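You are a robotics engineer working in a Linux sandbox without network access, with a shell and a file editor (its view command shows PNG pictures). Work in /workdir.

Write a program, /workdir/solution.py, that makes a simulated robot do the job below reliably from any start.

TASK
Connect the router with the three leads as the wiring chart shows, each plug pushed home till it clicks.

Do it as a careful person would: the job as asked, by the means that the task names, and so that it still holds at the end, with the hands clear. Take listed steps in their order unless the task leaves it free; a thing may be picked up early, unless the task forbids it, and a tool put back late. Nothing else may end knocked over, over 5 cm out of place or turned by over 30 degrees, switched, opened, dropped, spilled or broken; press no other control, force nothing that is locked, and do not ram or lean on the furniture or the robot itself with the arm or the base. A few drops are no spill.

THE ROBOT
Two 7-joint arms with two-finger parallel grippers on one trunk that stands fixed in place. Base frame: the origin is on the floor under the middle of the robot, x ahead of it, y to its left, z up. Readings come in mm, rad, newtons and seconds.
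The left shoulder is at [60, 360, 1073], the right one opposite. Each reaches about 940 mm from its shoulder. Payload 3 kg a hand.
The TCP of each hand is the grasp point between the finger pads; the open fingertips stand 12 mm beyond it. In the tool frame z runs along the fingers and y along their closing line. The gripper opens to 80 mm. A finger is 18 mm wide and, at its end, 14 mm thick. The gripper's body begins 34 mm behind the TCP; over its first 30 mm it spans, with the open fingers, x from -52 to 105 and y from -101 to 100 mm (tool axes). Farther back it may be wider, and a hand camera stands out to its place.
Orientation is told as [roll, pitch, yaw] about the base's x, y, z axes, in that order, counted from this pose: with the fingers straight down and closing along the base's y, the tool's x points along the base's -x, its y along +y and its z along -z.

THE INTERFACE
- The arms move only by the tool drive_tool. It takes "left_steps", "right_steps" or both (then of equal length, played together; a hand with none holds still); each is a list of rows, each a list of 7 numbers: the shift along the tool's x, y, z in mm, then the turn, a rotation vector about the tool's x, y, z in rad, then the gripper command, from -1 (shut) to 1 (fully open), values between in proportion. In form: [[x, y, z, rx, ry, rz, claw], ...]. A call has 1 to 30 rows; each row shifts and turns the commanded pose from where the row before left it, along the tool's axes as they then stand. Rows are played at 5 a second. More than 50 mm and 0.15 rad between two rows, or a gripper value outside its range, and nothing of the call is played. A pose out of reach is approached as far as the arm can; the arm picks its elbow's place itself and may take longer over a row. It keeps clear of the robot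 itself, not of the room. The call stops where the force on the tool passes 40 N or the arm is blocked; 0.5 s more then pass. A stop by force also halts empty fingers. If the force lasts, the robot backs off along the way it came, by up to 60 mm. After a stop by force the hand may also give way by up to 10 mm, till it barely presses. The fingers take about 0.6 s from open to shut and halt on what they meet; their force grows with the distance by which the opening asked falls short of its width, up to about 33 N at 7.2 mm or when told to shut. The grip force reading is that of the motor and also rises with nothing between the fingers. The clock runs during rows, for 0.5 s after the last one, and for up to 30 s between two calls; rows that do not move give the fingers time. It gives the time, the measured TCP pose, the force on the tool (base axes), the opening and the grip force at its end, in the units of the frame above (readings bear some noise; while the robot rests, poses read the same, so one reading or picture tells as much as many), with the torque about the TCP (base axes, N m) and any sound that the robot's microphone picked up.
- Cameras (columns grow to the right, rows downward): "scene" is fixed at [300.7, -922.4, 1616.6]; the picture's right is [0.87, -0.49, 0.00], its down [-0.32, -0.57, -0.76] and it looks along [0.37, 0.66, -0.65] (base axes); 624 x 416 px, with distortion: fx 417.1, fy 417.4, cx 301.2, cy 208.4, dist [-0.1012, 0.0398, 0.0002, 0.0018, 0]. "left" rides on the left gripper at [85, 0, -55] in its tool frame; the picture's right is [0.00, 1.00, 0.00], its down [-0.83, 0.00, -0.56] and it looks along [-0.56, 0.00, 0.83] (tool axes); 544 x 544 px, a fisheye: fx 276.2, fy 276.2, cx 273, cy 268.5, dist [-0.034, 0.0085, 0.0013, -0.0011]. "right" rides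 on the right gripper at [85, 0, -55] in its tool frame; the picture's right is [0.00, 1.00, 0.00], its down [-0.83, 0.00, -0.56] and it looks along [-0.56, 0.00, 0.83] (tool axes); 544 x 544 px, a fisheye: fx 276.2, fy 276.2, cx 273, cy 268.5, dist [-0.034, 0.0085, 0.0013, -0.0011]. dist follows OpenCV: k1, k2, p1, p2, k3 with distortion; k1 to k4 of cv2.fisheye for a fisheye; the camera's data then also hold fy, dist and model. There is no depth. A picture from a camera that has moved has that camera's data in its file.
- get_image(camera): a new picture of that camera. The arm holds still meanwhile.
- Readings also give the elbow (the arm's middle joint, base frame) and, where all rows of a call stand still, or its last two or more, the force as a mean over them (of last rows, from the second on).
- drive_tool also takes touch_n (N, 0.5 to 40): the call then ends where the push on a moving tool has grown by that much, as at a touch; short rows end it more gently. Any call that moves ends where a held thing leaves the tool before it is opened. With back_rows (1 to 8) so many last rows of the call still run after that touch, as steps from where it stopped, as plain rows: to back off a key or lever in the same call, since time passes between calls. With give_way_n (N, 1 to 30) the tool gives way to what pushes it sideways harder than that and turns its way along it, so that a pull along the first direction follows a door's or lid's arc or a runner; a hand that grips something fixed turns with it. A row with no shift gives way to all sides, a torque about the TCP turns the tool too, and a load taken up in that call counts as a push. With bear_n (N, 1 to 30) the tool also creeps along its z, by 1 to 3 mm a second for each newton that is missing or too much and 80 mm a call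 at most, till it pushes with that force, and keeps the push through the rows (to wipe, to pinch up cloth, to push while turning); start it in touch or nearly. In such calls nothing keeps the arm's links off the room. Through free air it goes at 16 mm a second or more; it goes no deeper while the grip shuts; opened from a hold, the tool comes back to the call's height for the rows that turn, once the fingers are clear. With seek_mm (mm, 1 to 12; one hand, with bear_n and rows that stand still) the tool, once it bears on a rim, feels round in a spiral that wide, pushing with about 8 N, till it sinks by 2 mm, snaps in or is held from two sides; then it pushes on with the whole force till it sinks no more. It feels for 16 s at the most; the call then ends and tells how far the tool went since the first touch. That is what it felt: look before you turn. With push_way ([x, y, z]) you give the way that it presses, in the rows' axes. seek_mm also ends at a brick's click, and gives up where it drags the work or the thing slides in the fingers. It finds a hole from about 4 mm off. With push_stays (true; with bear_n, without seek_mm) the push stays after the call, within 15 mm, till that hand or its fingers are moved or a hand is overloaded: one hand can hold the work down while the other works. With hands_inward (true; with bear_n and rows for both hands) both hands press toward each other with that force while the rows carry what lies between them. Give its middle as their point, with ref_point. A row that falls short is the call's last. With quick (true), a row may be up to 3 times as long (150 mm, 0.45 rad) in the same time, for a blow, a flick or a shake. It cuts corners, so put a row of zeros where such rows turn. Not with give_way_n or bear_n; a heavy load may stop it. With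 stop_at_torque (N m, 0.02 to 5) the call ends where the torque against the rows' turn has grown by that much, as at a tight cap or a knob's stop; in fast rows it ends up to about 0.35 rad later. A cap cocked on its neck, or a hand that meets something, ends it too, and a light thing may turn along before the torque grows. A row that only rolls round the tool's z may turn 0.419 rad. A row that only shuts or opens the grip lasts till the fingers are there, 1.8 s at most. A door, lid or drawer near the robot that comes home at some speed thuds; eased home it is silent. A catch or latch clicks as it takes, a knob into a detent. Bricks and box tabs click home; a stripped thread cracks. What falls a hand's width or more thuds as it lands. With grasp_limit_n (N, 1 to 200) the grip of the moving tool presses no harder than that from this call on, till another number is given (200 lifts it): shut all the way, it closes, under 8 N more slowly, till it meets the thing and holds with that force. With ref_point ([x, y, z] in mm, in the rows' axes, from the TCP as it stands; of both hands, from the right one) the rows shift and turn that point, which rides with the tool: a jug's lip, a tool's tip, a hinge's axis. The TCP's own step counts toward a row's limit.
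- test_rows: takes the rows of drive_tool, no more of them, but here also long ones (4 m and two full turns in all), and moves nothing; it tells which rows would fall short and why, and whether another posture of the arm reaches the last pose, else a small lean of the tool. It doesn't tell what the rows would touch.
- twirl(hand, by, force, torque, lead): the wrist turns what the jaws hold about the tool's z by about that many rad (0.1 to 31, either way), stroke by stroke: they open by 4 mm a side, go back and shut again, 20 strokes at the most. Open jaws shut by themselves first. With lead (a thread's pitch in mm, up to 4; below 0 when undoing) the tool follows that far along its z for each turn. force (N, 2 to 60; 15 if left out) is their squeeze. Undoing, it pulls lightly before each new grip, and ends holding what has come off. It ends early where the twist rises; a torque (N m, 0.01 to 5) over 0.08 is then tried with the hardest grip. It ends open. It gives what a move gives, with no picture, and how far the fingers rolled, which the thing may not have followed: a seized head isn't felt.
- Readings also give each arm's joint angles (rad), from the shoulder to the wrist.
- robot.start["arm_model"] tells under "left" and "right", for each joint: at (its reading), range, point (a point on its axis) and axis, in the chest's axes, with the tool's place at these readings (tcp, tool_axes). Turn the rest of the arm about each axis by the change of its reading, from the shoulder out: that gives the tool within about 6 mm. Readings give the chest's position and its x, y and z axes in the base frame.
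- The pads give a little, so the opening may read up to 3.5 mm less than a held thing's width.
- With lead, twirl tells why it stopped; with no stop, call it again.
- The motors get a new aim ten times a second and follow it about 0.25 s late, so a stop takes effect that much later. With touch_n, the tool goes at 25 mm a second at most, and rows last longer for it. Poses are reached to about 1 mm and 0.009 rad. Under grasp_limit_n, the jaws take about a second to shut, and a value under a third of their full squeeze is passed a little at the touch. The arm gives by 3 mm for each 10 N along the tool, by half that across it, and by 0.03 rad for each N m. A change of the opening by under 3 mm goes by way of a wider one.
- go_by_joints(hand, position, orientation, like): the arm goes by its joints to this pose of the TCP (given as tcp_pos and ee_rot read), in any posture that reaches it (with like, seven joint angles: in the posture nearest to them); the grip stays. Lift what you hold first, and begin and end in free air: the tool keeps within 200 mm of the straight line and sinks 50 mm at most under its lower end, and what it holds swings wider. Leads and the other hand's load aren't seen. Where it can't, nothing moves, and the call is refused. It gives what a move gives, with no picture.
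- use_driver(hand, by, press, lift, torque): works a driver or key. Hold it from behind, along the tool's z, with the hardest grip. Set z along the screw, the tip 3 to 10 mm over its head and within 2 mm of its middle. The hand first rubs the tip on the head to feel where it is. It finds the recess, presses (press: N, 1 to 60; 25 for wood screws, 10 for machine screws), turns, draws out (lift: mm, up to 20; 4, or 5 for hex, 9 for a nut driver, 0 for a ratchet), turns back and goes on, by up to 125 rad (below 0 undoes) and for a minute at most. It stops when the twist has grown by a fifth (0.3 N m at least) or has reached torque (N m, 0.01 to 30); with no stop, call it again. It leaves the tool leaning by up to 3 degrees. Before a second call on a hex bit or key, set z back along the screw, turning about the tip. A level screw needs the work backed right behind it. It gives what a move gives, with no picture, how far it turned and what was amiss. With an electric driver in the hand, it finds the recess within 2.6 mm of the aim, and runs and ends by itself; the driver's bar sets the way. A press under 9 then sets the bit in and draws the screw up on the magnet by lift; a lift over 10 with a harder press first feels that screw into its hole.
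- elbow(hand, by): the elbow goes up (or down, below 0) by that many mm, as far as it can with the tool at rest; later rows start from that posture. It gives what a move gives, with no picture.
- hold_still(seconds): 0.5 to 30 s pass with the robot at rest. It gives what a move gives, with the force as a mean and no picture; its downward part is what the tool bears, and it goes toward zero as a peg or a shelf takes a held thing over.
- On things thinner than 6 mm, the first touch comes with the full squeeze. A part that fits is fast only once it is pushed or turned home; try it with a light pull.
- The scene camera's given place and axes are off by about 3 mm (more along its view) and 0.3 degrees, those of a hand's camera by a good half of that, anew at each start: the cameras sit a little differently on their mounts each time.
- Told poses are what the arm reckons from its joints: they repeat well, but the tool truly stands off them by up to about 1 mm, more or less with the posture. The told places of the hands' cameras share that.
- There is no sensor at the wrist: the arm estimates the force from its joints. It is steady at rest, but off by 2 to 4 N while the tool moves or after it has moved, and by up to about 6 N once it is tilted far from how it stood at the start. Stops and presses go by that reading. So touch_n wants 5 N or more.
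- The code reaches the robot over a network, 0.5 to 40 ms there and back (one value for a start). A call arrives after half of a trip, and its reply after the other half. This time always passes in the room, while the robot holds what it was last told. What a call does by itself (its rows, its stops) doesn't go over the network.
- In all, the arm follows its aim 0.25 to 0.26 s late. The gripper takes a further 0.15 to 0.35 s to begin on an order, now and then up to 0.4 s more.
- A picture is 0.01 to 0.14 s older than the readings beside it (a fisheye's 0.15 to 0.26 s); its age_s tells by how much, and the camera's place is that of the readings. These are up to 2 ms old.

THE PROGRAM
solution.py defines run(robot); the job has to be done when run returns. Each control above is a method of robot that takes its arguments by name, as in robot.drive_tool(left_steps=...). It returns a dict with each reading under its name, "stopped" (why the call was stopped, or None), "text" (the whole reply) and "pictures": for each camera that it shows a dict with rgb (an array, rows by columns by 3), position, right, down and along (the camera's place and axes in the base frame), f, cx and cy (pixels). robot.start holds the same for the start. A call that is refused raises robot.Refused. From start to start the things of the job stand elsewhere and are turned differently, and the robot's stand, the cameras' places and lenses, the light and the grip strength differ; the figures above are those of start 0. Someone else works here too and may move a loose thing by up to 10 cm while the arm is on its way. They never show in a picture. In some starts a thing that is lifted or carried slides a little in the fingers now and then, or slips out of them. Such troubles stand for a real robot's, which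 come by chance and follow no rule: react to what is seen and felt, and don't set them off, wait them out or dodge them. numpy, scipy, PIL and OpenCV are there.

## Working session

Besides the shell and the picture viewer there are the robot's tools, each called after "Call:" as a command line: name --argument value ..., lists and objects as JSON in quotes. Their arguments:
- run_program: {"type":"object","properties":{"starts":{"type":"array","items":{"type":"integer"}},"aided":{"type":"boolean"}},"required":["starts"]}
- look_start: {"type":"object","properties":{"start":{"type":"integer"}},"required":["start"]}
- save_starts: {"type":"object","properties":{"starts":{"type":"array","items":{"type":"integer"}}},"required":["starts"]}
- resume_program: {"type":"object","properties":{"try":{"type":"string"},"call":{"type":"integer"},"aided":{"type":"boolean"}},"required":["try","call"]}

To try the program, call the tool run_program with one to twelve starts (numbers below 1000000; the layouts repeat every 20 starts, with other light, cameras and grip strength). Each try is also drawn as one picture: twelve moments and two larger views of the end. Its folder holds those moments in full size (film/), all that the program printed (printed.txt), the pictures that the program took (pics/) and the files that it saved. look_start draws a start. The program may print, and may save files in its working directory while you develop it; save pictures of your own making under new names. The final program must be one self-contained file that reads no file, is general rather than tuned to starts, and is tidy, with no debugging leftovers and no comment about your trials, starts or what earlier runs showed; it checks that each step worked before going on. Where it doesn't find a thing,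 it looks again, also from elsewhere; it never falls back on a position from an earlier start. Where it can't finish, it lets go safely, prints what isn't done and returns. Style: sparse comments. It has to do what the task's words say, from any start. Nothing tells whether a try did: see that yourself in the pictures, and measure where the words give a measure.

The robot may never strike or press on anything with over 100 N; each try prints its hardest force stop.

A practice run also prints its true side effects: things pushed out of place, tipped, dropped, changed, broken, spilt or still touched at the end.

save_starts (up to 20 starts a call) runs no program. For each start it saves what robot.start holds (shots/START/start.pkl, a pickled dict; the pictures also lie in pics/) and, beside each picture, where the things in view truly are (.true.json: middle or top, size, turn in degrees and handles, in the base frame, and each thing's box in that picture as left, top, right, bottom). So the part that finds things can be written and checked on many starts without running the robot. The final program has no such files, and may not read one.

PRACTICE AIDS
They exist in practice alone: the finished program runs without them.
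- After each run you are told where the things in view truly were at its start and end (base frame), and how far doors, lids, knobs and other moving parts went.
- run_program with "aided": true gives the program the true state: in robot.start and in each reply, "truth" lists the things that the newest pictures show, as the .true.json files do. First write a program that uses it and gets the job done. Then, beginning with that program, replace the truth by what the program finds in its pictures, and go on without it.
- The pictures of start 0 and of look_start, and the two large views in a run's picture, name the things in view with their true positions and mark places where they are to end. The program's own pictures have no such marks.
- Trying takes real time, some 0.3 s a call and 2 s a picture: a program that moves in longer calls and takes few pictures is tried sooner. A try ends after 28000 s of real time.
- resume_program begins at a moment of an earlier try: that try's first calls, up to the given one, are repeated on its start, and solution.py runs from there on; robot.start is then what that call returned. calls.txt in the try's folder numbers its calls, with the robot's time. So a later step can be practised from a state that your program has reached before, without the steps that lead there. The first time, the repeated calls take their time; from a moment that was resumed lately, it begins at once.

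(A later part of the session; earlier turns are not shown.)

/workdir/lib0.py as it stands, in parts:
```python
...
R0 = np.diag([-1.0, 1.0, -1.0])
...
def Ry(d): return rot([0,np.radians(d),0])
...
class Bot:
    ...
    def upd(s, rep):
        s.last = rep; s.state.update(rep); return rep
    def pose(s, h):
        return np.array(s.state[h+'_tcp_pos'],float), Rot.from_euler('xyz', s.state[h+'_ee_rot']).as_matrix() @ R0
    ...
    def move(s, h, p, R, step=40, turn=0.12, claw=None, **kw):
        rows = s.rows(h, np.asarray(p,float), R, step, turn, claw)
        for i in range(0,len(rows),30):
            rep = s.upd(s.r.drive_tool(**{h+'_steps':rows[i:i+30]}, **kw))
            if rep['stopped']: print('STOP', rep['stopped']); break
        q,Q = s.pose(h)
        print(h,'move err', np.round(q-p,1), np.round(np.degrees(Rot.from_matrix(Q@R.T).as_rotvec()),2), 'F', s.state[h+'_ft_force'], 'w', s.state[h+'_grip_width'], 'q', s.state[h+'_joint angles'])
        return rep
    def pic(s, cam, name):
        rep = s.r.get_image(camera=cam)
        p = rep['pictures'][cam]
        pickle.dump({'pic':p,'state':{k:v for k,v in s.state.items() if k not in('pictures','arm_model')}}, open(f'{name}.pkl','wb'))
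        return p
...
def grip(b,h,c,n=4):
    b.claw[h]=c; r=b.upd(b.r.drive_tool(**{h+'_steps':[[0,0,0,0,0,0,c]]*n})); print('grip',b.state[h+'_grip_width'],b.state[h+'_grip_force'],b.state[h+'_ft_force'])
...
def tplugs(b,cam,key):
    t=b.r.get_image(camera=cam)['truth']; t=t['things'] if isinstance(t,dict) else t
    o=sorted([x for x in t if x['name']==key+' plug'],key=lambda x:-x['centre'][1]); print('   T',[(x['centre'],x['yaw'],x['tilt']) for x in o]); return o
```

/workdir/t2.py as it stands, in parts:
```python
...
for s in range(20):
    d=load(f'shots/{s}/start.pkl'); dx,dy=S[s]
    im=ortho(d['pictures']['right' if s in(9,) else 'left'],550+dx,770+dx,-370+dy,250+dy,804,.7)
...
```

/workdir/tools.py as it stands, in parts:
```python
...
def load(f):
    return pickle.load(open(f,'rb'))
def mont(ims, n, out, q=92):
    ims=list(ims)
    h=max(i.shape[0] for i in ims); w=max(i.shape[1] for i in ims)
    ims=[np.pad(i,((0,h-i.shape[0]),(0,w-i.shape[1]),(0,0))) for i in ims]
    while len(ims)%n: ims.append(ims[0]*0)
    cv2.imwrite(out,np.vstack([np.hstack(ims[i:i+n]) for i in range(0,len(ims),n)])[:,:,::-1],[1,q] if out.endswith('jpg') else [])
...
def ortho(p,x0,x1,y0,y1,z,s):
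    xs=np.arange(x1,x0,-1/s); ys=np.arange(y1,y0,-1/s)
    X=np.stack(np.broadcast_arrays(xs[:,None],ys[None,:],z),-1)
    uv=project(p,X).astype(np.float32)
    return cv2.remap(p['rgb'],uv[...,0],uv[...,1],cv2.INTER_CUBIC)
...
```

```bash
cd /workdir && cat > t6.py <<'E'
from tools import *
SH={**{s:(0,0) for s in(0,1,2,4,6,8,12)},**{s:(0,50) for s in(3,10,11,13,14,16,19)},**{s:(0,100) for s in(5,15,18)},17:(0,150),7:(-50,-50),9:(-50,-50)}
ims=[]
for s in range(20):
    st=load(f'shots/{s}/start.pkl'); O=np.array([783+SH[s][0],38+SH[s][1]])
    th={}
    for c in('scene','left','right'):
        for t in json.load(open(f'shots/{s}/pics/000_{c}.true.json'))['things']:
            if 'plug' in t['name']: th[(t['name'],t['centre'][1])]=t
    print(s,SH[s],' '.join(f"{k[0][:3]}({t['centre'][0]-O[0]:.0f},{t['centre'][1]-O[1]:.0f},{(t['yaw']+90)%180-90:.0f})" for k,t in sorted(th.items(),key=lambda kv:(kv[0][0],-kv[0][1]))))
    a=ortho(st['pictures']['left'],O[0]-240,O[0]+20,O[1]-100,O[1]+220,805,.7)
    b=ortho(st['pictures']['right'],O[0]-240,O[0]+20,O[1]-480,O[1]-100,805,.7)
    im=np.hstack([a,b]).copy(); cv2.putText(im,str(s),(5,170),0,.7,(255,0,0),2); cv2.line(im,(0,int(158*.7)),(500,int(158*.7)),(0,255,0),1); ims.append(im)
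mont(ims,4,'v/m.jpg')
E
python3 t6.py
```

```text
0 (0, 0) bla(-151,0,-3) bla(-173,-381,-3) blu(-86,142,-1) blu(-91,-243,-1) yel(-180,155,-1) yel(-189,-230,-1)
1 (0, 0) bla(-153,63,-17) bla(-137,-307,19) blu(-182,148,12) blu(-75,-219,9) yel(-116,151,-7) yel(-117,-232,8)
2 (0, 0) bla(-177,7,0) bla(-179,-374,0) blu(-64,129,-3) blu(-85,-256,-3) yel(-150,153,4) yel(-124,-231,4)
3 (0, 50) bla(-159,47,-1) bla(-168,-335,-1) blu(-66,169,-2) blu(-77,-216,-2) yel(-136,139,1) yel(-128,-246,1)
4 (0, 0) bla(-169,15,3) bla(-152,-367,3) blu(-81,152,3) blu(-51,-232,9) yel(-142,152,0) yel(-83,-224,21)
5 (0, 100) bla(-184,36,3) bla(-164,-345,3) blu(-74,98,0) blu(-74,-287,0) yel(-150,141,6) yel(-107,-242,6)
6 (0, 0) bla(-201,40,18) bla(-149,-337,2) blu(-111,169,6) blu(-69,-214,6) yel(-174,143,9) yel(-111,-237,10)
7 (-50, -50) bla(-167,19,1) bla(-160,-363,1) blu(-79,160,2) blu(-67,-224,2) yel(-136,139,5) yel(-103,-244,5)
8 (0, 0) bla(-178,134,-2) bla(-189,-247,-2) blu(-91,106,3) blu(-72,-279,3) yel(-146,147,4) yel(-117,-237,4)
9 (-50, -50) bla(-151,32,-4) bla(-175,-348,-4) blu(-64,101,-3) blu(-82,-284,-3) yel(-111,131,-5) yel(-147,-252,-5)
10 (0, 50) bla(-188,-5,2) bla(-177,-386,2) blu(-62,123,-1) blu(-72,-262,-1) yel(-108,89,1) yel(-103,-296,1)
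11 (0, 50) bla(-182,76,2) bla(-169,-305,2) blu(-189,154,19) blu(-85,-211,1) yel(-109,170,-13) yel(-136,-211,9)
12 (0, 0) bla(-189,37,5) bla(-156,-343,5) blu(-66,166,0) blu(-65,-219,0) yel(-112,139,-5) yel(-143,-245,-5)
13 (0, 50) bla(-190,61,1) bla(-183,-320,1) blu(-68,142,0) blu(-65,-243,0) yel(-163,133,4) yel(-133,-251,4)
14 (0, 50) bla(-172,109,-2) bla(-186,-272,-2) blu(-69,164,0) blu(-67,-221,0) yel(-130,138,0) yel(-130,-247,0)
15 (0, 100) bla(-176,29,3) bla(-157,-352,3) blu(-79,163,2) blu(-64,-221,2) yel(-165,145,5) yel(-133,-238,5)
16 (0, 50) bla(-174,12,-3) bla(-191,-369,-3) blu(-99,168,5) blu(-67,-216,5) yel(-143,144,1) yel(-138,-241,1)
17 (0, 150) bla(-141,81,1) bla(-135,-300,-1) blu(-62,167,-6) blu(-99,-217,-6) yel(-187,149,7) yel(-205,-228,-20)
18 (0, 100) bla(-181,0,-1) bla(-185,-381,-1) blu(-75,122,-1) blu(-79,-263,-1) yel(-114,121,-1) yel(-122,-264,-1)
19 (0, 50) bla(-160,118,-2) bla(-170,-263,-2) blu(-73,136,1) blu(-67,-249,1) yel(-129,135,-1) yel(-133,-250,-1)
```

View /workdir/v/m.jpg

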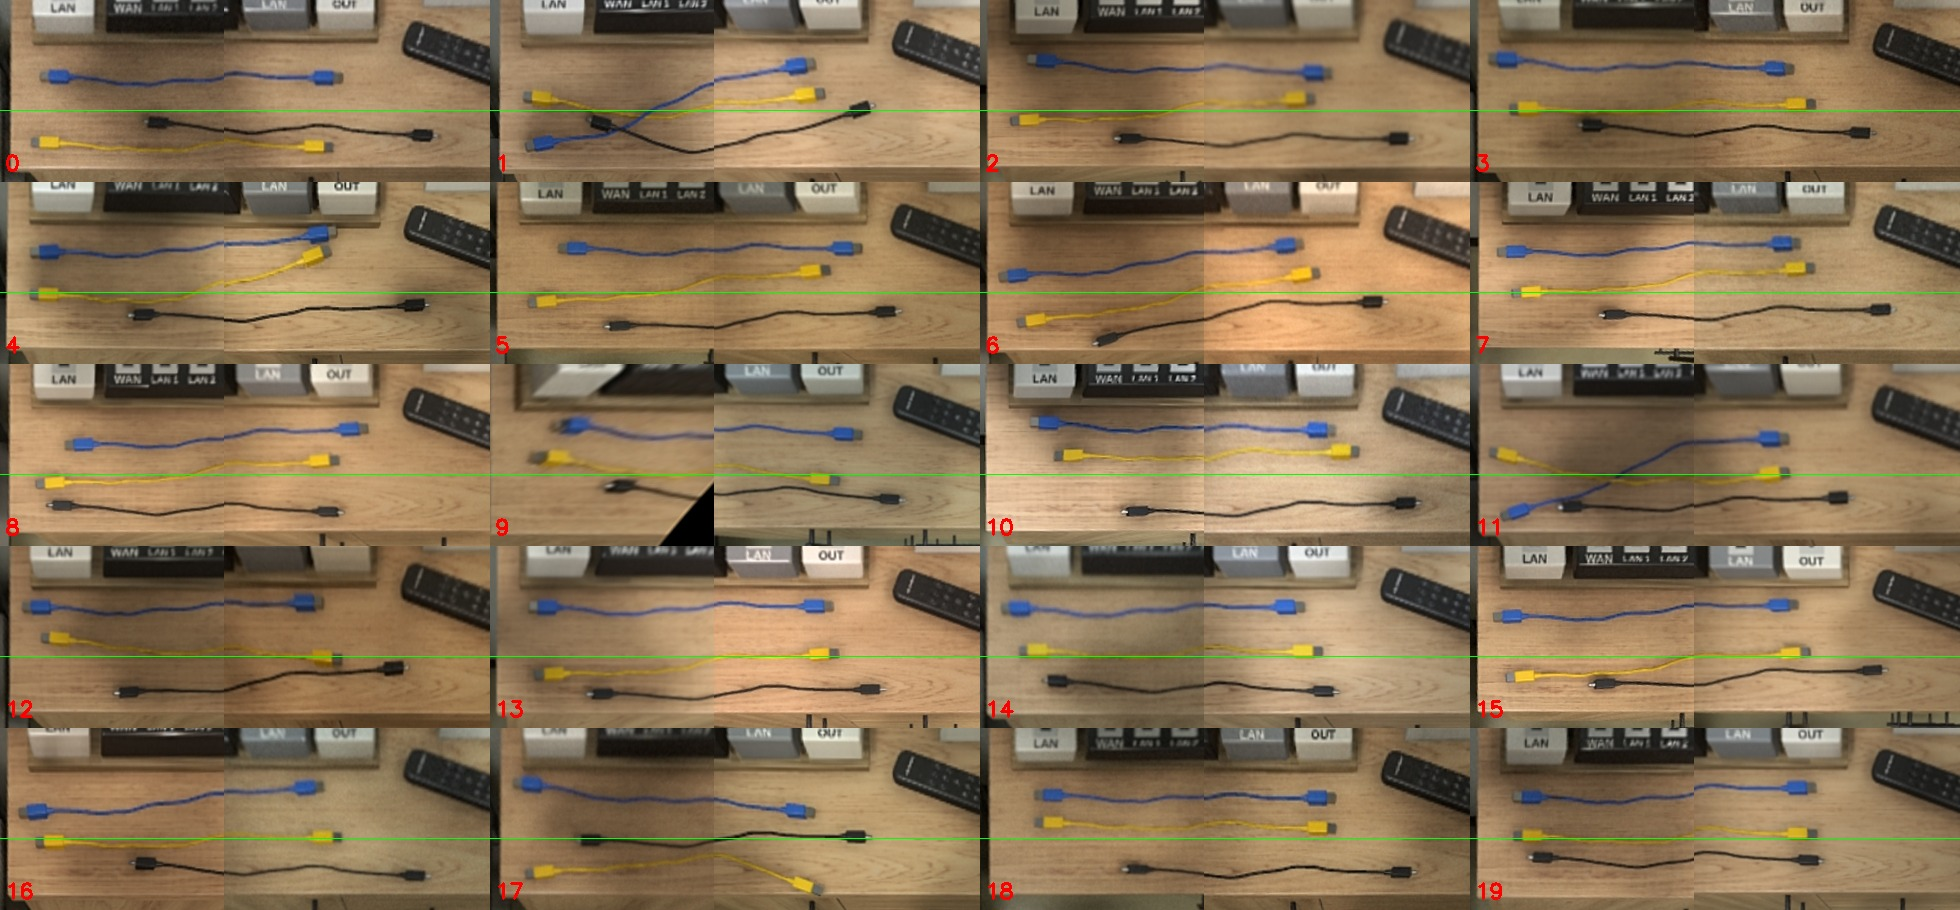

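```bash
cd /workdir && cat lib0.py > solution.py && cat >> solution.py <<'E'
def run(robot):
    b = Bot(robot)
    grip(b,'left',-1); grip(b,'right',-1)
    for h,col,i,tilt,mode in (('right','yellow',1,0,'bear'),('right','blue',1,15,'pos'),('left','blue',0,15,'bear')):
        pl=tplugs(b,h,col); t=pl[i] if len(pl)>1 else pl[0]
        a=np.radians(t['yaw']); n=np.array([-np.sin(a),np.cos(a),0]); c=np.array(t['centre'],float)-1.5*n
        R=Ry(-tilt)@R0
        low=11.8*np.cos(np.radians(tilt))+9*np.sin(np.radians(tilt))
        tipx=11.8*np.sin(np.radians(tilt))-9*np.cos(np.radians(tilt))*(tilt>0)
        p=np.array([c[0]-tipx,c[1],813+low])
        b.move(h,p+[0,0,60],R); b.move(h,p+[0,0,3],R,step=20)
        b.pic(h,'a')
        if mode=='bear':
            r=b.upd(robot.drive_tool(**{h+'_steps':[[0,0,0,0,0,0,-1]]*3},bear_n=6,push_way=list(R.T@-Z))); print(b.pose(h)[0],b.state[h+'_ft_force'])
            d=R.T@np.array([-8.,0,0])
            r=b.upd(robot.drive_tool(**{h+'_steps':[[*map(float,d),0,0,0,-1]]*7},bear_n=6,push_way=list(R.T@-Z))); print(b.pose(h)[0],b.state[h+'_ft_force'],r['stopped'])
        else:
            b.move(h,p+[0,0,-2],R,step=3)
            b.move(h,p+[-56,0,-2],R,step=8)
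        b.pic(h,'b'); tplugs(b,h,col)
        b.move(h,b.pose(h)[0]+[0,0,80],R)
        tplugs(b,h,col)
E
sed -i "s/, 'q', s.state\[h+'_joint angles'\])/)/" solution.py
```

```text
(no output)
```

Call:
run_program --starts '[7]' --aided true

```text
start 7: the program ran to its end; ended at 27 s after 32 calls; force stops 0; side effects: none; picture: runs/008_start7/film.png
truly, at the start (base frame, mm): blue lead middle [660.0, -44.0, 803.0]; blue plug middle [654.0, 148.0, 806.0], turned 2.0 degrees; blue plug middle [666.0, -236.0, 806.0], turned -178.0 degrees; yellow lead middle [614.0, -65.0, 803.0]; yellow plug middle [597.0, 127.0, 806.0], turned 5.0 degrees; yellow plug middle [630.0, -256.0, 806.0], turned -175.0 degrees; black lead middle [569.0, -184.0, 803.0]; black plug middle [566.0, 7.0, 806.0], turned 1.0 degrees; black plug middle [573.0, -375.0, 806.0], turned -179.0 degrees; remote control middle [670.0, -450.0, 809.0], turned 160.0 degrees
truly, at the end (base frame, mm): blue lead middle [657.0, -44.0, 803.0]; blue plug middle [647.0, 148.0, 806.0], turned 5.0 degrees; blue plug middle [661.0, -236.0, 806.0], turned -180.0 degrees; yellow lead middle [607.0, -65.0, 803.0]; yellow plug middle [590.0, 127.0, 806.0], turned 10.0 degrees; yellow plug middle [597.0, -256.0, 806.0], turned 172.0 degrees; black lead middle [569.0, -184.0, 803.0]; black plug middle [566.0, 7.0, 806.0], turned 1.0 degrees; black plug middle [573.0, -375.0, 806.0], turned -179.0 degrees; remote control middle [670.0, -450.0, 809.0], turned 160.0 degrees; folded blue t-shirt middle [602.0, 458.0, 771.0], turned -89.0 degrees; folded blue t-shirt middle [605.0, 462.0, 750.0], turned -91.0 degrees; top sideboard drawer middle [662.0, -500.0, 630.0], slid to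 0.0 (shut 0.0, open 308.0); wiring chart middle [834.0, -605.0, 933.0], turned -90.0 degrees
truly, parts that move: top sideboard drawer slides from 0 (shut) to 308 (open) mm: 0 at the start, 0 to 0 on the way, 0 at the end; left sideboard door turns from 0 (shut) to 108 (open) degrees: 0 at the start, 0 to 0 on the way, 0 at the end
grip 0.0 19.1 [0.2, -0.5, -0.3]
grip 0.0 18.4 [-0.2, 0.2, 0.0]
   T [([597.0, 127.0, 806.0], 5.0, 90), ([630.0, -256.0, 806.0], -175.0, 90)]
right move err [0.3 0.1 0. ] [0.   0.11 0.  ] F [-1.8, 0.4, -0.5] w 0.0
right move err [0.5 0.6 0.7] [0. 0. 0.] F [0.0, -1.1, 0.3] w 0.0
[ 630.3 -254.4  825.4] [-2.3, -1.2, 7.2]
[ 573.7 -254.4  818.2] [-0.5, -1.0, 0.4] None
   T [([597.0, 127.0, 806.0], 5.0, 90), ([628.0, -256.0, 806.0], -176.0, 90)]
right move err [ 0.1 -0.2 -0.5] [ 0.   -0.11  0.  ] F [-0.7, -0.1, -0.2] w 0.0
   T [([597.0, 127.0, 806.0], 5.0, 90), ([628.0, -256.0, 806.0], -176.0, 90)]
   T [([654.0, 148.0, 806.0], 2.0, 90), ([666.0, -236.0, 806.0], -178.0, 90)]
right move err [ 0.4 -0.2 -0.2] [ 0.    0.1  -0.11] F [-0.8, -0.1, -1.3] w 0.0
right move err [0.3 0.6 0.9] [-0.   -0.01 -0.11] F [-0.7, -0.3, -0.1] w 0.0
right move err [0.2 0.  2.6] [ 0.   -0.07  0.52] F [-1.5, 0.5, 4.5] w 0.0
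right move err [-1.6 -0.2 -3.4] [-0.   -0.18 -0.11] F [0.2, 0.0, -0.4] w 0.0
   T [([654.0, 148.0, 806.0], 2.0, 90), ([661.0, -237.0, 806.0], -180.0, 90)]
right move err [1.2 0.2 0.5] [-0.22  0.22 -0.17] F [-0.4, 0.0, -1.4] w 0.0
   T [([654.0, 148.0, 806.0], 2.0, 90), ([661.0, -237.0, 806.0], -180.0, 90)]
   T [([654.0, 148.0, 806.0], 2.0, 90), ([661.0, -237.0, 806.0], -180.0, 90)]
left move err [-0.5 -0.   0.9] [ 0.   -0.01  0.  ] F [-1.5, -1.3, -1.3] w 0.0
left move err [ 0.3  0.8 -0.4] [-0.11 -0.13 -0.03] F [-0.7, -3.1, 0.2] w 0.0
[660.2 147.5 826.4] [-4.4, -1.0, 6.9]
[604.  147.8 818.5] [-0.4, -2.8, -1.3] None
   T [([647.0, 148.0, 806.0], 5.0, 90), ([661.0, -236.0, 806.0], -180.0, 90)]
left move err [ 0.3 -0.4 -0.7] [-0.    0.22  0.11] F [-0.7, -0.7, -1.1] w 0.0
   T [([647.0, 148.0, 806.0], 5.0, 90), ([661.0, -236.0, 806.0], -180.0, 90)]
```

```bash
mkdir -p /workdir/src && cd /workdir && cat > src/a_geo.py <<'E'
"""Plugs the three leads into the router and its devices, one hand to each end of a lead."""
from dataclasses import dataclass

import cv2
import numpy as np
from scipy import ndimage
from scipy.optimize import least_squares
from scipy.sparse import coo_matrix
from scipy.sparse.csgraph import dijkstra
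from scipy.spatial.transform import Rotation

HANDS = ("left", "right")
SIDE = {"left": 1, "right": -1}
X, Y, Z = np.eye(3)
DOWN = np.diag([-1.0, 1.0, -1.0])

# Board frame, in mm: origin in the mouth of LAN 1, x away from the robot, y along the sockets, z up.
SOCKETS = {"modem LAN": 132.0, "WAN": 48.0, "LAN 1": 0.0, "LAN 2": -48.0, "POWER": -96.0,
           "media LAN": -180.0, "OUT": -272.0}
ROUND = ("POWER", "OUT")
CHART = {"blue": ("modem LAN", "WAN"), "yellow": ("LAN 1", "media LAN"), "black": ("POWER", "OUT")}
TABLE = -46.0


def spin(vector):
    return Rotation.from_rotvec(vector).as_matrix()


def turn(axis, degrees):
    return spin(axis * np.radians(degrees))


def unit(vector):
    return vector / np.linalg.norm(vector, axis=-1, keepdims=True)


def grid(xs, ys, z):
    return np.stack(np.broadcast_arrays(xs[:, None], ys[None, :], float(z)), -1)


def blur(image, sigma):
    return cv2.GaussianBlur(image, (0, 0), sigma)


@dataclass
class Frame:
    """A place and three axes (columns)."""
    origin: np.ndarray
    axes: np.ndarray

    def __matmul__(self, other):
        if isinstance(other, Frame):
            return Frame(self @ other.origin, self.axes @ other.axes)
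        return np.asarray(other, float) @ self.axes.T + self.origin

    def inverse(self):
        return Frame(-self.origin @ self.axes, self.axes.T)

    def shifted(self, by):
        return Frame(self.origin + by, self.axes)


def nudge(values):
    return Frame(np.array(values[:3], float), spin(values[3:6]))


def upright(x, y, z, yaw):
    return Frame(np.array([x, y, z], float), spin(Z * yaw))


class View:
    """A hand camera's picture; `camera` is its pose in the frame that the caller works in."""
    FINGER_ROW, BODY_ROW, RIM = 332, 440, 285

    def __init__(self, hand, picture):
        self.hand, self.rgb = hand, np.asarray(picture["rgb"], np.float32)
        axes = np.array([picture["right"], picture["down"], picture["along"]], float).T
        self.told = Frame(np.array(picture["position"], float), Rotation.from_matrix(axes).as_matrix())
        self.camera = self.told
        self.focal = np.array([picture["f"], picture["fy"]])
        self.centre = np.array([picture["cx"], picture["cy"]])
        self.lens = np.r_[picture["dist"][::-1], 1.0]

    def project(self, points, camera=None):
        local = (camera or self.camera).inverse() @ points
        radius = np.hypot(local[..., :1], local[..., 1:2]) + 1e-9
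        angle = np.arctan2(radius, local[..., 2:])
        return self.centre + self.focal * local[..., :2] * angle * np.polyval(self.lens, angle ** 2) / radius

    def rays(self, pixels):
        flat = (pixels - self.centre) / self.focal
        angle = bent = np.linalg.norm(flat, axis=-1, keepdims=True) + 1e-9
        for _ in range(8):
            angle = bent / np.polyval(self.lens, angle ** 2)
        return np.concatenate([flat * np.sin(angle) / bent, np.cos(angle)], -1) @ self.camera.axes.T

    def shows(self, pixels, last_row=FINGER_ROW):
        inside = (pixels > 2).all(-1) & (pixels[..., 0] < self.rgb.shape[1] - 3) & (pixels[..., 1] < last_row)
        return inside & (np.linalg.norm(pixels - self.centre, axis=-1) < self.RIM)

    def sample(self, points, image=None):
        pixels = self.project(points).astype(np.float32)
        values = cv2.remap(self.rgb if image is None else image, pixels[..., 0], pixels[..., 1], cv2.INTER_LINEAR)
        return values, self.shows(pixels)

    def grain(self, points):
        """About how many mm of a level surface a pixel covers."""
        offset = self.camera.origin - points
        return (offset ** 2).sum(-1) / np.maximum(np.abs(offset[..., 2]), 1) / self.focal[0]


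E
cat > src/b_sock.py <<'E'
def hole_shape(x, y, name):
    return np.hypot(x, y) < 3.5 if name in ROUND else (np.abs(x) < 4.75) & (np.abs(y) < 6.75)


def spot_router(views):
    """Rough board frame from the router's four light socket plates, and how well they match."""
    fine = grid(np.arange(-17.75, 22, 0.5), np.arange(-119.75, 72, 0.5), 0)
    pattern = np.zeros(fine.shape[:2], np.float32)
    for name in ("WAN", "LAN 1", "LAN 2", "POWER"):
        x, y = fine[..., 0], fine[..., 1] - SOCKETS[name]
        pattern[(np.abs(x) < 13.5) & (np.abs(y) < 16.5) & ~hole_shape(x, y, name)] = 1
    pattern = blur(cv2.resize(pattern, None, fx=0.25, fy=0.25, interpolation=cv2.INTER_AREA), 0.8)
    xs, ys = np.arange(500, 1100, 2.0), np.arange(-600, 600, 2.0)

    def match(height, yaw):
        frame, total = upright(0, 0, height, np.radians(yaw)), 0
        for view in views:
            grey = view.sample(frame @ grid(xs, ys, 0))[0].mean(-1)
            score = cv2.matchTemplate(grey, pattern, cv2.TM_CCOEFF_NORMED)
            total = total + cv2.dilate(np.clip(score, 0, 1) ** 3, np.ones((3, 3)))
        i, j = np.unravel_index(np.argmax(total), total.shape)
        return total[i, j] / len(views), height, yaw, frame @ upright(xs[i] + 17, ys[j] + 119, 0, 0)

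    def best(trials):
        return max((match(*trial) for trial in trials), key=lambda found: found[0])

    _, height, yaw, _ = best((h, a) for h in range(740, 961, 20) for a in (-8, 0, 8))
    score, _, _, frame = best((height + h, yaw + a) for h in (-12, -6, 0, 6, 12) for a in (-3, 0, 3))
    return frame, score ** (1 / 3)


def find_hole(view, socket, name, reach):
    """Pixel of the dark hole near the socket's frame, or None."""
    if view.grain(socket.origin) > 2.0:
        return None
    step, half_x, half_y = 0.5, 9, 11
    xs, ys = (np.arange(-half - reach, half + reach + 0.1, step) for half in (half_x, half_y))
    patch, shown = view.sample(socket @ grid(xs, ys, 0))
    if not shown[len(xs) // 2 - 16:len(xs) // 2 + 17, len(ys) // 2].all():
        return None
    plate = grid(np.arange(-half_x, half_x + 0.1, step), np.arange(-half_y, half_y + 0.1, step), 0)
    pattern = blur(np.float32(~hole_shape(plate[..., 0], plate[..., 1], name)), 2.5)
    score = cv2.matchTemplate(np.log(patch.mean(-1) + 20), pattern, cv2.TM_CCOEFF_NORMED)
    i, j = np.unravel_index(np.argmax(score), score.shape)
    if score[i, j] < 0.85 or not (0 < i < len(score) - 1 and 0 < j < score.shape[1] - 1):
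        return None
    peak = [k + 0.5 * (a - c) / (a - 2 * b + c) for k, (a, b, c) in
            ((i, score[i - 1:i + 2, j]), (j, score[i, j - 1:j + 2]))]
    return view.project(socket @ [peak[0] * step - reach, peak[1] * step - reach, 0])


def fit_board(views, rough):
    """Board frame, socket places and both cameras' mounting errors, fitted together to the holes."""
    names = list(SOCKETS)
    nominal = np.array([[0, SOCKETS[name], 0] for name in names], float)
    spread = np.r_[[50, 50, 50, 0.5], [2.0, 2.0, 2.0, 0.004, 0.004, 0.004] * 2, [0.4] * 2 * len(names)]

    def unpack(values):
        mounts = {hand: nudge(values[4 + 6 * k:10 + 6 * k]) for k, hand in enumerate(HANDS)}
        return rough @ upright(*values[:4]), mounts, nominal + np.pad(values[16:].reshape(-1, 2), ((0, 0), (0, 1)))

    def errors(values):
        board, mounts, holes = unpack(values)
        misses = [(view.project(board @ holes[seen], view.told @ mounts[view.hand]) - pixels).ravel() / 0.4
                  for view, seen, pixels in sightings]
        return np.concatenate(misses + [values / spread])

    values = np.zeros(len(spread))
    for reach in (14, 5):
        board, mounts, holes = unpack(values)
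        sightings = []
        for view in views:
            view.camera = view.told @ mounts[view.hand]
            found = {k: find_hole(view, board @ upright(*holes[k], 0), name, reach) for k, name in enumerate(names)}
            seen = [k for k, pixel in found.items() if pixel is not None]
            if seen:
                sightings.append((view, seen, np.array([found[k] for k in seen])))
        counts = np.bincount([k for _, seen, _ in sightings for k in seen], minlength=len(names))
        if counts.min() < 2:
            return None
        fit = least_squares(errors, values, x_scale=spread, loss="soft_l1", f_scale=2.0)
        values = fit.x
    if np.median(np.abs(fit.fun[:-len(spread)])) > 2:
        return None
    board, mounts, holes = unpack(values)
    fit_board.debug = (fit.fun[:-len(spread)].std() * 0.4, counts, values)
    return board, mounts, dict(zip(names, holes))


E
cat > h.py <<'E'
import json,glob,cv2,numpy as np,pickle,time,sys
src=''.join(open(f).read() for f in sorted(glob.glob('/workdir/src/*.py')))
exec(compile(src,'solution','exec'))
from tools import mont
np.set_printoptions(precision=1,suppress=True,linewidth=200)
SH={**{s:(0,0) for s in(0,1,2,4,6,8,12)},**{s:(0,50) for s in(3,10,11,13,14,16,19)},**{s:(0,100) for s in(5,15,18)},17:(0,150),7:(-50,-50),9:(-50,-50)}
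def TO(s): return np.array([783+SH[s%20][0],38+SH[s%20][1],846.])
def lp(f):
    p=json.load(open(f[:-4]+'.json')); p['rgb']=cv2.imread(f)[:,:,::-1].copy(); return p
def lv(f): return View('left' if 'left' in f else 'right',lp(f))
def runviews(d): return [lv(f) for f in sorted(glob.glob(d+'/pics/*.png')) if 'scene' not in f]
E
cat > t7.py <<'E'
from h import *
for s in range(20):
    st=pickle.load(open(f'shots/{s}/start.pkl','rb')); t=time.time()
    f,sc=spot_router([View(h,st['pictures'][h]) for h in HANDS])
    print(s,f.origin-TO(s),round(np.degrees(np.arctan2(f.axes[1,0],f.axes[0,0]))),round(sc,2),round(time.time()-t,1), st['left_tcp_pos'],st['right_tcp_pos'])
for s in (1,4,9,10,11,17):
    V=runviews(f'runs/007_start{s}')
    f,sc=spot_router(V[2:4]); print(s,f.origin-TO(s),round(sc,2))
    for use in (V[2:],V[2:8],V[2:6],V[2:4]):
        t=time.time(); r=fit_board(use,f)
        if r is None: print('none'); continue
        b,m,holes=r; d=fit_board.debug
        print('  ',b.origin-TO(s),'yaw %.2f'%np.degrees(np.arctan2(b.axes[1,0],b.axes[0,0])),'rms %.2f'%d[0],d[1],m['left'].origin,m['right'].origin,np.array([h[1] for h in holes.values()]),round(time.time()-t,1))
E
python3 t7.py
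```

```text
0 [-4. -3.  2.] 0 0.96 4.7 [550.8, 129.3, 1133.3] [483.3, -246.1, 1191.7]
1 [-2. -1.  0.] 0 0.78 4.3 [509.4, 163.7, 1093.7] [492.9, -324.7, 1118.8]
2 [-2. -1.  0.] 0 0.91 4.1 [612.7, 215.5, 1114.2] [428.9, -298.5, 1164.2]
3 [-2. -1.  0.] 0 0.94 3.5 [489.7, 173.2, 1105.7] [552.9, -238.6, 1140.4]
4 [ 2. -1. -6.] 0 0.95 3.7 [551.3, 166.8, 1098.0] [531.7, -248.2, 1102.8]
5 [-2.  1.  0.] 0 0.96 3.3 [633.3, 249.0, 1126.9] [572.0, -255.6, 1125.8]
6 [-4. -3.  0.] 0 0.95 3.6 [581.1, 163.7, 1117.0] [495.8, -225.1, 1136.6]
7 [-4. -5.  0.] 0 0.91 3.2 [608.7, 181.8, 1149.9] [467.4, -322.7, 1180.2]
8 [-2. -3.  0.] 0 0.96 3.3 [613.0, 153.6, 1173.8] [575.4, -339.9, 1175.0]
9 [ 4. -1. -6.] 0 0.88 3.5 [418.1, 579.2, 1096.3] [574.1, -355.1, 1088.1]
10 [ 0. -1. -6.] 0 0.89 3.8 [616.3, 259.4, 1178.3] [501.0, -203.5, 1111.4]
11 [-6. -1.  0.] 0 0.8 3.8 [510.3, 177.6, 1189.5] [473.2, -243.8, 1109.0]
12 [0. 1. 0.] 0 0.75 3.5 [560.0, 122.4, 1112.7] [450.7, -287.5, 1100.7]
13 [-2. -3.  0.] 0 0.97 3.8 [560.1, 275.5, 1091.9] [609.0, -247.9, 1123.5]
14 [-4.  1.  2.] 0 0.98 4.1 [490.2, 160.6, 1137.6] [550.7, -263.6, 1153.7]
15 [-2. -1.  0.] 0 0.96 3.9 [626.5, 287.3, 1131.6] [638.6, -212.5, 1194.3]
16 [ 0. -1.  0.] 0 0.92 3.4 [494.0, 175.0, 1106.5] [534.7, -220.4, 1171.7]
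17 [-2. -5.  0.] 0 0.96 3.5 [546.9, 295.1, 1103.9] [529.3, -174.3, 1143.2]
18 [-2. -3.  0.] 0 0.96 3.8 [641.2, 277.1, 1189.4] [520.7, -164.5, 1166.7]
19 [-2. -3.  0.] 0 0.83 3.2 [576.0, 259.7, 1191.3] [592.2, -243.5, 1119.4]
1 [-2.  1.  0.] 0.89
none
none
none
none
4 [-4. -1.  0.] 0.9
none
none
none
none
9 [ 0. -1.  0.] 0.93
none
none
none
none
10 [-4. -1.  0.] 0.9
none
none
none
none
11 [-260.6  479.1   22. ] 0.79
none
none
none
none
17 [ 250. -627.   74.] 0.78
none
none
none
none
```

```bash
cd /workdir && python3 - <<'E'
import re
s=open('src/b_sock.py').read()
s=s.replace("""            score = cv2.matchTemplate(grey, pattern, cv2.TM_CCOEFF_NORMED)
            total""","""            grey[::2, ::2] += 8
            score = cv2.matchTemplate(grey, pattern, cv2.TM_CCOEFF_NORMED)
            total""")
open('src/b_sock.py','w').write(s)
E
cat > t8.py <<'E'
from h import *
s=1
V=runviews(f'runs/007_start{s}')
f,sc=spot_router(V[2:4]); print(s,f.origin-TO(s),round(sc,2))
for v in V:
    print(v.hand,[None if (p:=find_hole(v,f@upright(0,y,0,0),n,14)) is None else p.round(1).tolist() for n,y in SOCKETS.items()],[round(v.grain(f@[0,y,0]),1) for y in SOCKETS.values()])
E
python3 t8.py
```

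```text
1 [-2.  1.  0.] 0.89
left [None, None, None, None, None, None, None] [np.float64(2.6), np.float64(2.7), np.float64(2.8), np.float64(3.0), np.float64(3.2), np.float64(3.7), np.float64(4.5)]
right [None, None, None, None, None, None, None] [np.float64(5.4), np.float64(4.6), np.float64(4.2), np.float64(3.8), np.float64(3.5), np.float64(3.1), np.float64(2.8)]
left [None, [192.8, 322.3], [151.0, 319.9], None, None, None, None] [np.float64(1.4), np.float64(1.5), np.float64(1.7), np.float64(2.0), np.float64(2.4), np.float64(3.2), np.float64(4.5)]
right [None, None, None, None, [400.9, 323.5], [323.3, 327.3], [229.0, 327.3]] [np.float64(4.0), np.float64(2.9), np.float64(2.5), np.float64(2.1), np.float64(1.8), np.float64(1.5), np.float64(1.4)]
left [[309.3, 322.1], None, None, None, None, None, None] [np.float64(0.9), np.float64(1.6), np.float64(2.1), np.float64(2.7), np.float64(3.5), np.float64(5.3), np.float64(7.6)]
right [None, None, None, None, None, None, [180.6, 289.8]] [np.float64(6.6), np.float64(4.6), np.float64(3.7), np.float64(2.8), np.float64(2.2), np.float64(1.3), np.float64(0.8)]
left [[209.9, 254.5], [111.1, 219.3], [57.4, 199.9], [11.2, 182.9], None, None, None] [np.float64(1.5), np.float64(1.4), np.float64(1.5), np.float64(1.8), np.float64(2.2), np.float64(3.3), np.float64(5.1)]
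right [None, None, None, None, [500.6, 200.9], [400.2, 235.7], [292.2, 271.8]] [np.float64(4.3), np.float64(2.9), np.float64(2.3), np.float64(1.8), np.float64(1.5), np.float64(1.3), np.float64(1.6)]
left [None, None, None, [50.9, 318.1], None, None, None] [np.float64(0.8), np.float64(0.9), np.float64(1.2), np.float64(1.6), np.float64(2.2), np.float64(3.5), np.float64(5.3)]
right [None, None, None, [500.4, 323.0], None, None, None] [np.float64(4.5), np.float64(2.9), np.float64(2.3), np.float64(1.7), np.float64(1.3), np.float64(0.8), np.float64(0.8)]
```

```bash
cd /workdir && python3 - <<'E'
s=open('src/a_geo.py').read()
s=s.replace('''    FINGER_ROW, BODY_ROW, RIM = 332, 440, 285

    def __init__(self, hand, picture):
''','''
    def __init__(self, hand, picture, tool, opening):
''')
s=s.replace('''        self.lens = np.r_[picture["dist"][::-1], 1.0]
''','''        self.lens = np.r_[picture["dist"][::-1], 1.0]
        rows, columns = np.indices(self.rgb.shape[:2])
        angle = np.hypot(columns - self.centre[0], rows - self.centre[1]) / self.focal[0]
        self.free = np.uint8((angle < 1.03) & (rows < self.project(tool @ [30, 0, -30])[1]))
        for side in (1, -1):
            finger = [[x, side * (opening / 2 + y), z] for x in (-13, 13) for y, z in
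                      ((-3, 15), (17, 15), (34, -15), (34, -34), (-3, -34))]
            cv2.fillConvexPoly(self.free, cv2.convexHull(self.project(tool @ finger).astype(np.int32)), 0)
        self.free = np.pad(self.free[2:-2, 2:-2], 2)
''')
s=s.replace('''    def shows(self, pixels, last_row=FINGER_ROW):
        inside = (pixels > 2).all(-1) & (pixels[..., 0] < self.rgb.shape[1] - 3) & (pixels[..., 1] < last_row)
        return inside & (np.linalg.norm(pixels - self.centre, axis=-1) < self.RIM)

''','')
s=s.replace('''        return values, self.shows(pixels)''','''        return values, cv2.remap(self.free, pixels[..., 0], pixels[..., 1], cv2.INTER_NEAREST) > 0''')
open('src/a_geo.py','w').write(s)
s=open('h.py').read()
s=s.replace("def lv(f): return View('left' if 'left' in f else 'right',lp(f))","""CAMF=Frame(np.array([85,0,-55.]),Rotation.from_matrix(np.array([[0,1,0],[-.827,0,-.562],[-.562,0,.827]]).T).as_matrix())
def mkview(h,p,op=80):
    c=Frame(np.array(p['position'],float),Rotation.from_matrix(np.array([p['right'],p['down'],p['along']]).T).as_matrix())
    return View(h,p,c@CAMF.inverse(),op)
def lv(f,op=80): return mkview('left' if 'left' in f else 'right',lp(f),op)""")
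open('h.py','w').write(s)
E
sed -i 's/View(h,st/mkview(h,st/; s/for s in range(20):/for s in ():/' t7.py
cat >> t7.py <<'E'
mont([(v.rgb*(0.5+0.5*v.free[...,None])).astype(np.uint8) for v in V[2:6]],4,'v/m.jpg')
E
python3 t7.py
```

```text
1 [-2.  1.  0.] 0.89
   [-0.3 -0.4  0.2] yaw 0.07 rms 0.12 [4 3 2 3 2 4 4] [ 0.4  2.  -5.3] [-0.1  0.   2.1] [ 131.6   48.2    0.1  -47.9  -95.7 -180.3 -272. ] 0.4
none
none
none
4 [-4. -1.  0.] 0.9
   [-0.1 -1.2 -0.2] yaw -0.04 rms 0.28 [4 3 2 3 2 4 4] [-1.2 -1.5 -2.4] [1.7 1.4 2. ] [ 131.7   48.     0.1  -47.4  -95.7 -180.4 -272.2] 0.3
none
none
none
9 [ 0. -1.  0.] 0.93
   [ 0.  -0.4  0.7] yaw 0.08 rms 0.17 [4 3 2 2 2 4 4] [ 0.4  0.6 -1.9] [ 0.7 -0.6 -1. ] [ 131.7   48.2    0.2  -48.   -95.8 -180.3 -272. ] 0.2
none
none
none
10 [-4. -1.  0.] 0.9
   [-0.6 -0.5 -0.2] yaw 0.12 rms 0.15 [4 3 2 2 2 4 4] [-0.5 -0.5 -0.2] [ 0.7 -0.  -0.5] [ 131.3   48.     0.1  -47.9  -95.8 -180.2 -271.7] 0.2
none
none
none
11 [-4.  1.  0.] 0.9
   [-0.5 -0.2  0.2] yaw -0.06 rms 0.24 [4 3 2 2 2 4 4] [-0.2  1.2 -1.9] [0.6 0.8 3.1] [ 130.9   48.     0.2  -47.6  -95.6 -180.4 -271.9] 0.3
none
none
none
17 [ 0. -5.  0.] 0.92
   [ 0.3 -1.3  0.5] yaw -0.11 rms 0.22 [4 3 2 2 2 4 4] [ 2.6 -0.1 -0.6] [ 0.6 -0.1 -1.6] [ 131.8   48.2    0.1  -47.8  -95.8 -180.5 -272.1] 0.3
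none
none
none
```

View /workdir/v/m.jpg

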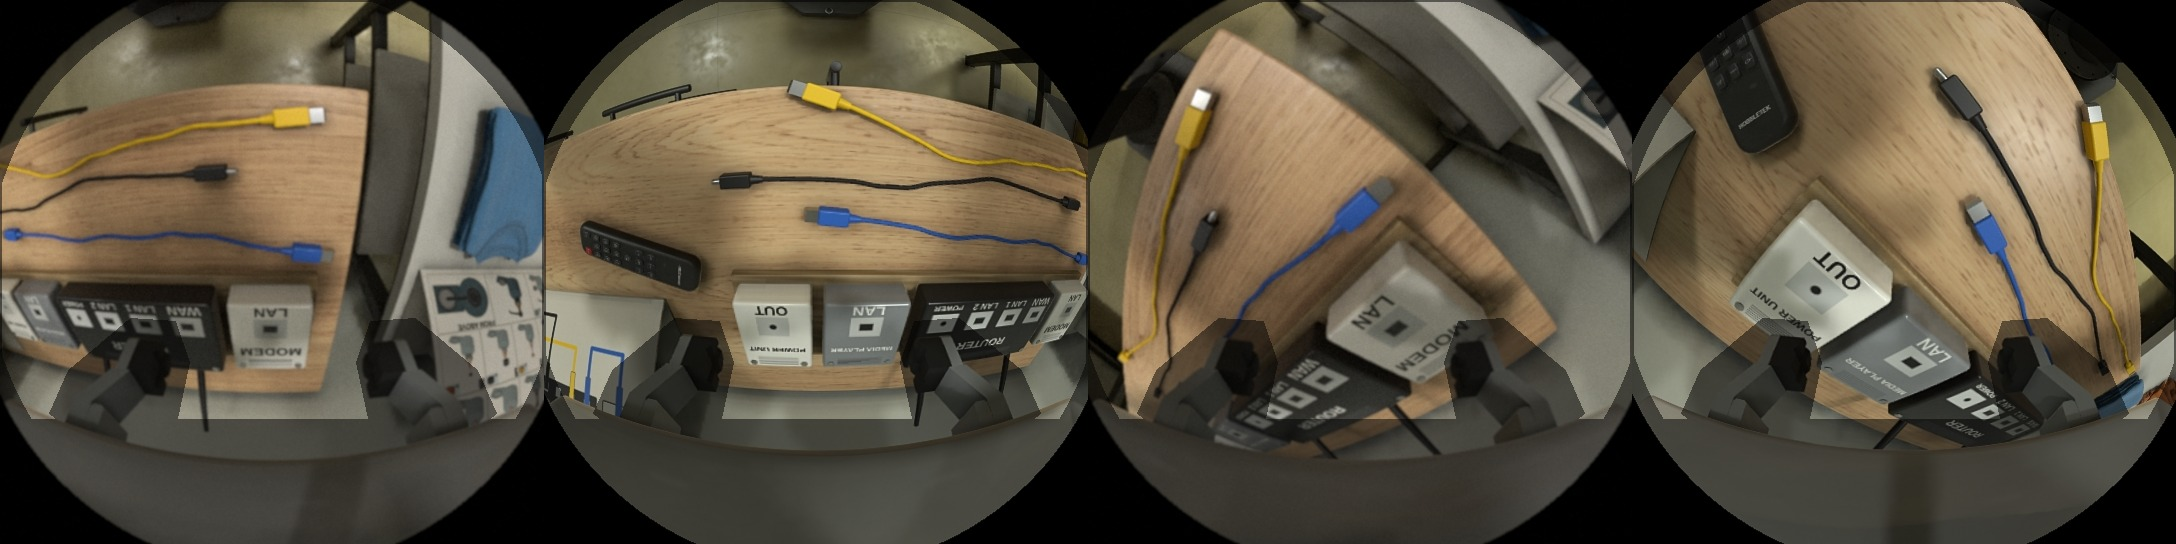

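```bash
cd /workdir && cat > t9.py <<'E'
from h import *
np.set_printoptions(precision=2)
ims=[]
for s in (1,4,9,10,11,17):
    V=runviews(f'runs/007_start{s}')[2:]
    b,m,holes=fit_board(V,upright(*TO(s),0))
    for v in V: v.camera=b.inverse()@v.told@m[v.hand]
    pickle.dump((V,b),open(f'v/V{s}.pkl','wb'))
    th=json.load(open(f'shots/{s}/pics/000_scene.true.json'))['things']
    for v in V[:2]:
        rgb,ok=v.sample(grid(np.arange(-210,-50,2.),np.arange(-350,180,2.),TABLE))
        wood=np.median(rgb[ok],0)
        out=[]
        for t in th:
            if 'plug' not in t['name']: continue
            c=b.inverse()@np.array(t['centre']); 
            if (c[1]>-100)!=(v.hand=='left'): continue
            a=np.radians(t['yaw'])+np.pi/2
            F=upright(c[0],c[1],TABLE+13,a)
            for nm,pts in (('',grid(np.arange(-11,9.),np.arange(-4,4.),0)),('nose',grid(np.arange(16,23.),np.arange(-3,3.),-2.5))):
                if nm and 'yel' not in t['name']: continue
                col=np.median(v.sample(F@pts)[0].reshape(-1,3),0); L=np.log((col+8)/(wood+8))
                out.append(f"{t['name'][:3]}{nm} l{L.mean():.2f} p{L[2]-L[0]:.2f} q{L[1]-(L[0]+L[2])/2:.2f}")
        print(s,v.hand,wood,' | '.join(sorted(out)))
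        if s in(1,11):
            rgb,ok=v.sample(grid(np.arange(-20,-240,-.5),np.arange(220,-280,-.5) if v.hand=='left' else np.arange(50,-450,-.5),TABLE+5))
            L=np.log((rgb+8)/(wood+8)); 
            ims.append(rgb.astype(np.uint8))
            ims.append(np.clip(np.stack([L.mean(-1)*80+160,(L[...,1]-(L[...,0]+L[...,2])/2)*200+60,(L[...,2]-L[...,0])*70+100],-1),0,255).astype(np.uint8))
mont(ims,2,'v/m.jpg')
E
python3 t9.py
```

```text
1 left [146.59 120.72  92.78] bla l-0.97 p0.46 q-0.03 | blu l-0.34 p1.41 q-0.10 | yel l-0.07 p-1.10 q0.55 | yelnose l-0.11 p0.43 q-0.01
1 right [164.23 134.6  102.09] bla l-1.12 p0.43 q-0.03 | blu l-0.30 p1.60 q-0.06 | yel l-0.11 p-1.22 q0.61 | yelnose l-0.33 p0.38 q-0.00
4 left [172.2  143.65 104.96] bla l-1.06 p0.46 q-0.04 | blu l-0.41 p1.53 q-0.09 | yel l-0.02 p-1.03 q0.52 | yelnose l-0.04 p0.45 q-0.03
4 right [170.52 139.34  98.18] bla l-1.21 p0.47 q-0.03 | blu l-0.65 p1.53 q-0.08 | yel l-0.15 p-1.34 q0.68 | yelnose l-0.34 p0.43 q-0.01
9 left [137.31 110.79  80.95] bla l-1.10 p0.46 q-0.02 | blu l-0.52 p1.57 q-0.06 | yel l-0.28 p-1.30 q0.66 | yelnose l-0.31 p0.42 q-0.01
9 right [138.48 119.05  90.69] bla l-0.89 p0.48 q-0.03 | blu l-0.68 p1.52 q-0.05 | yel l-0.12 p-1.15 q0.58 | yelnose l-0.32 p0.41 q-0.01
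10 left [194.   163.07 129.41] bla l-1.04 p0.43 q-0.03 | blu l-0.74 p1.39 q-0.09 | yel l-0.48 p-1.20 q0.59 | yelnose l-0.40 p0.38 q0.01
10 right [152.82 129.73 103.08] bla l-1.03 p0.46 q-0.03 | blu l-0.30 p1.63 q-0.04 | yel l-0.38 p-1.27 q0.63 | yelnose l-0.50 p0.35 q0.01
11 left [122.52  99.29  76.53] bla l-0.99 p0.46 q-0.03 | blu l-0.20 p1.33 q-0.11 | yel l-0.01 p-1.14 q0.58 | yelnose l-0.05 p0.45 q-0.01
11 right [148.83 120.57  89.31] bla l-0.97 p0.46 q-0.03 | blu l-0.27 p1.60 q-0.06 | yel l-0.00 p-1.12 q0.57 | yelnose l-0.32 p0.42 q-0.01
17 left [141.96 112.2   82.14] bla l-1.01 p0.44 q-0.02 | blu l-0.31 p1.55 q-0.07 | yel l0.21 p-0.70 q0.38 | yelnose l0.65 p0.49 q-0.03
17 right [138.98 113.78  81.16] bla l-0.95 p0.47 q-0.03 | blu l-0.14 p1.64 q-0.05 | yel l0.21 p-0.81 q0.43 | yelnose l0.26 p0.47 q-0.03
```

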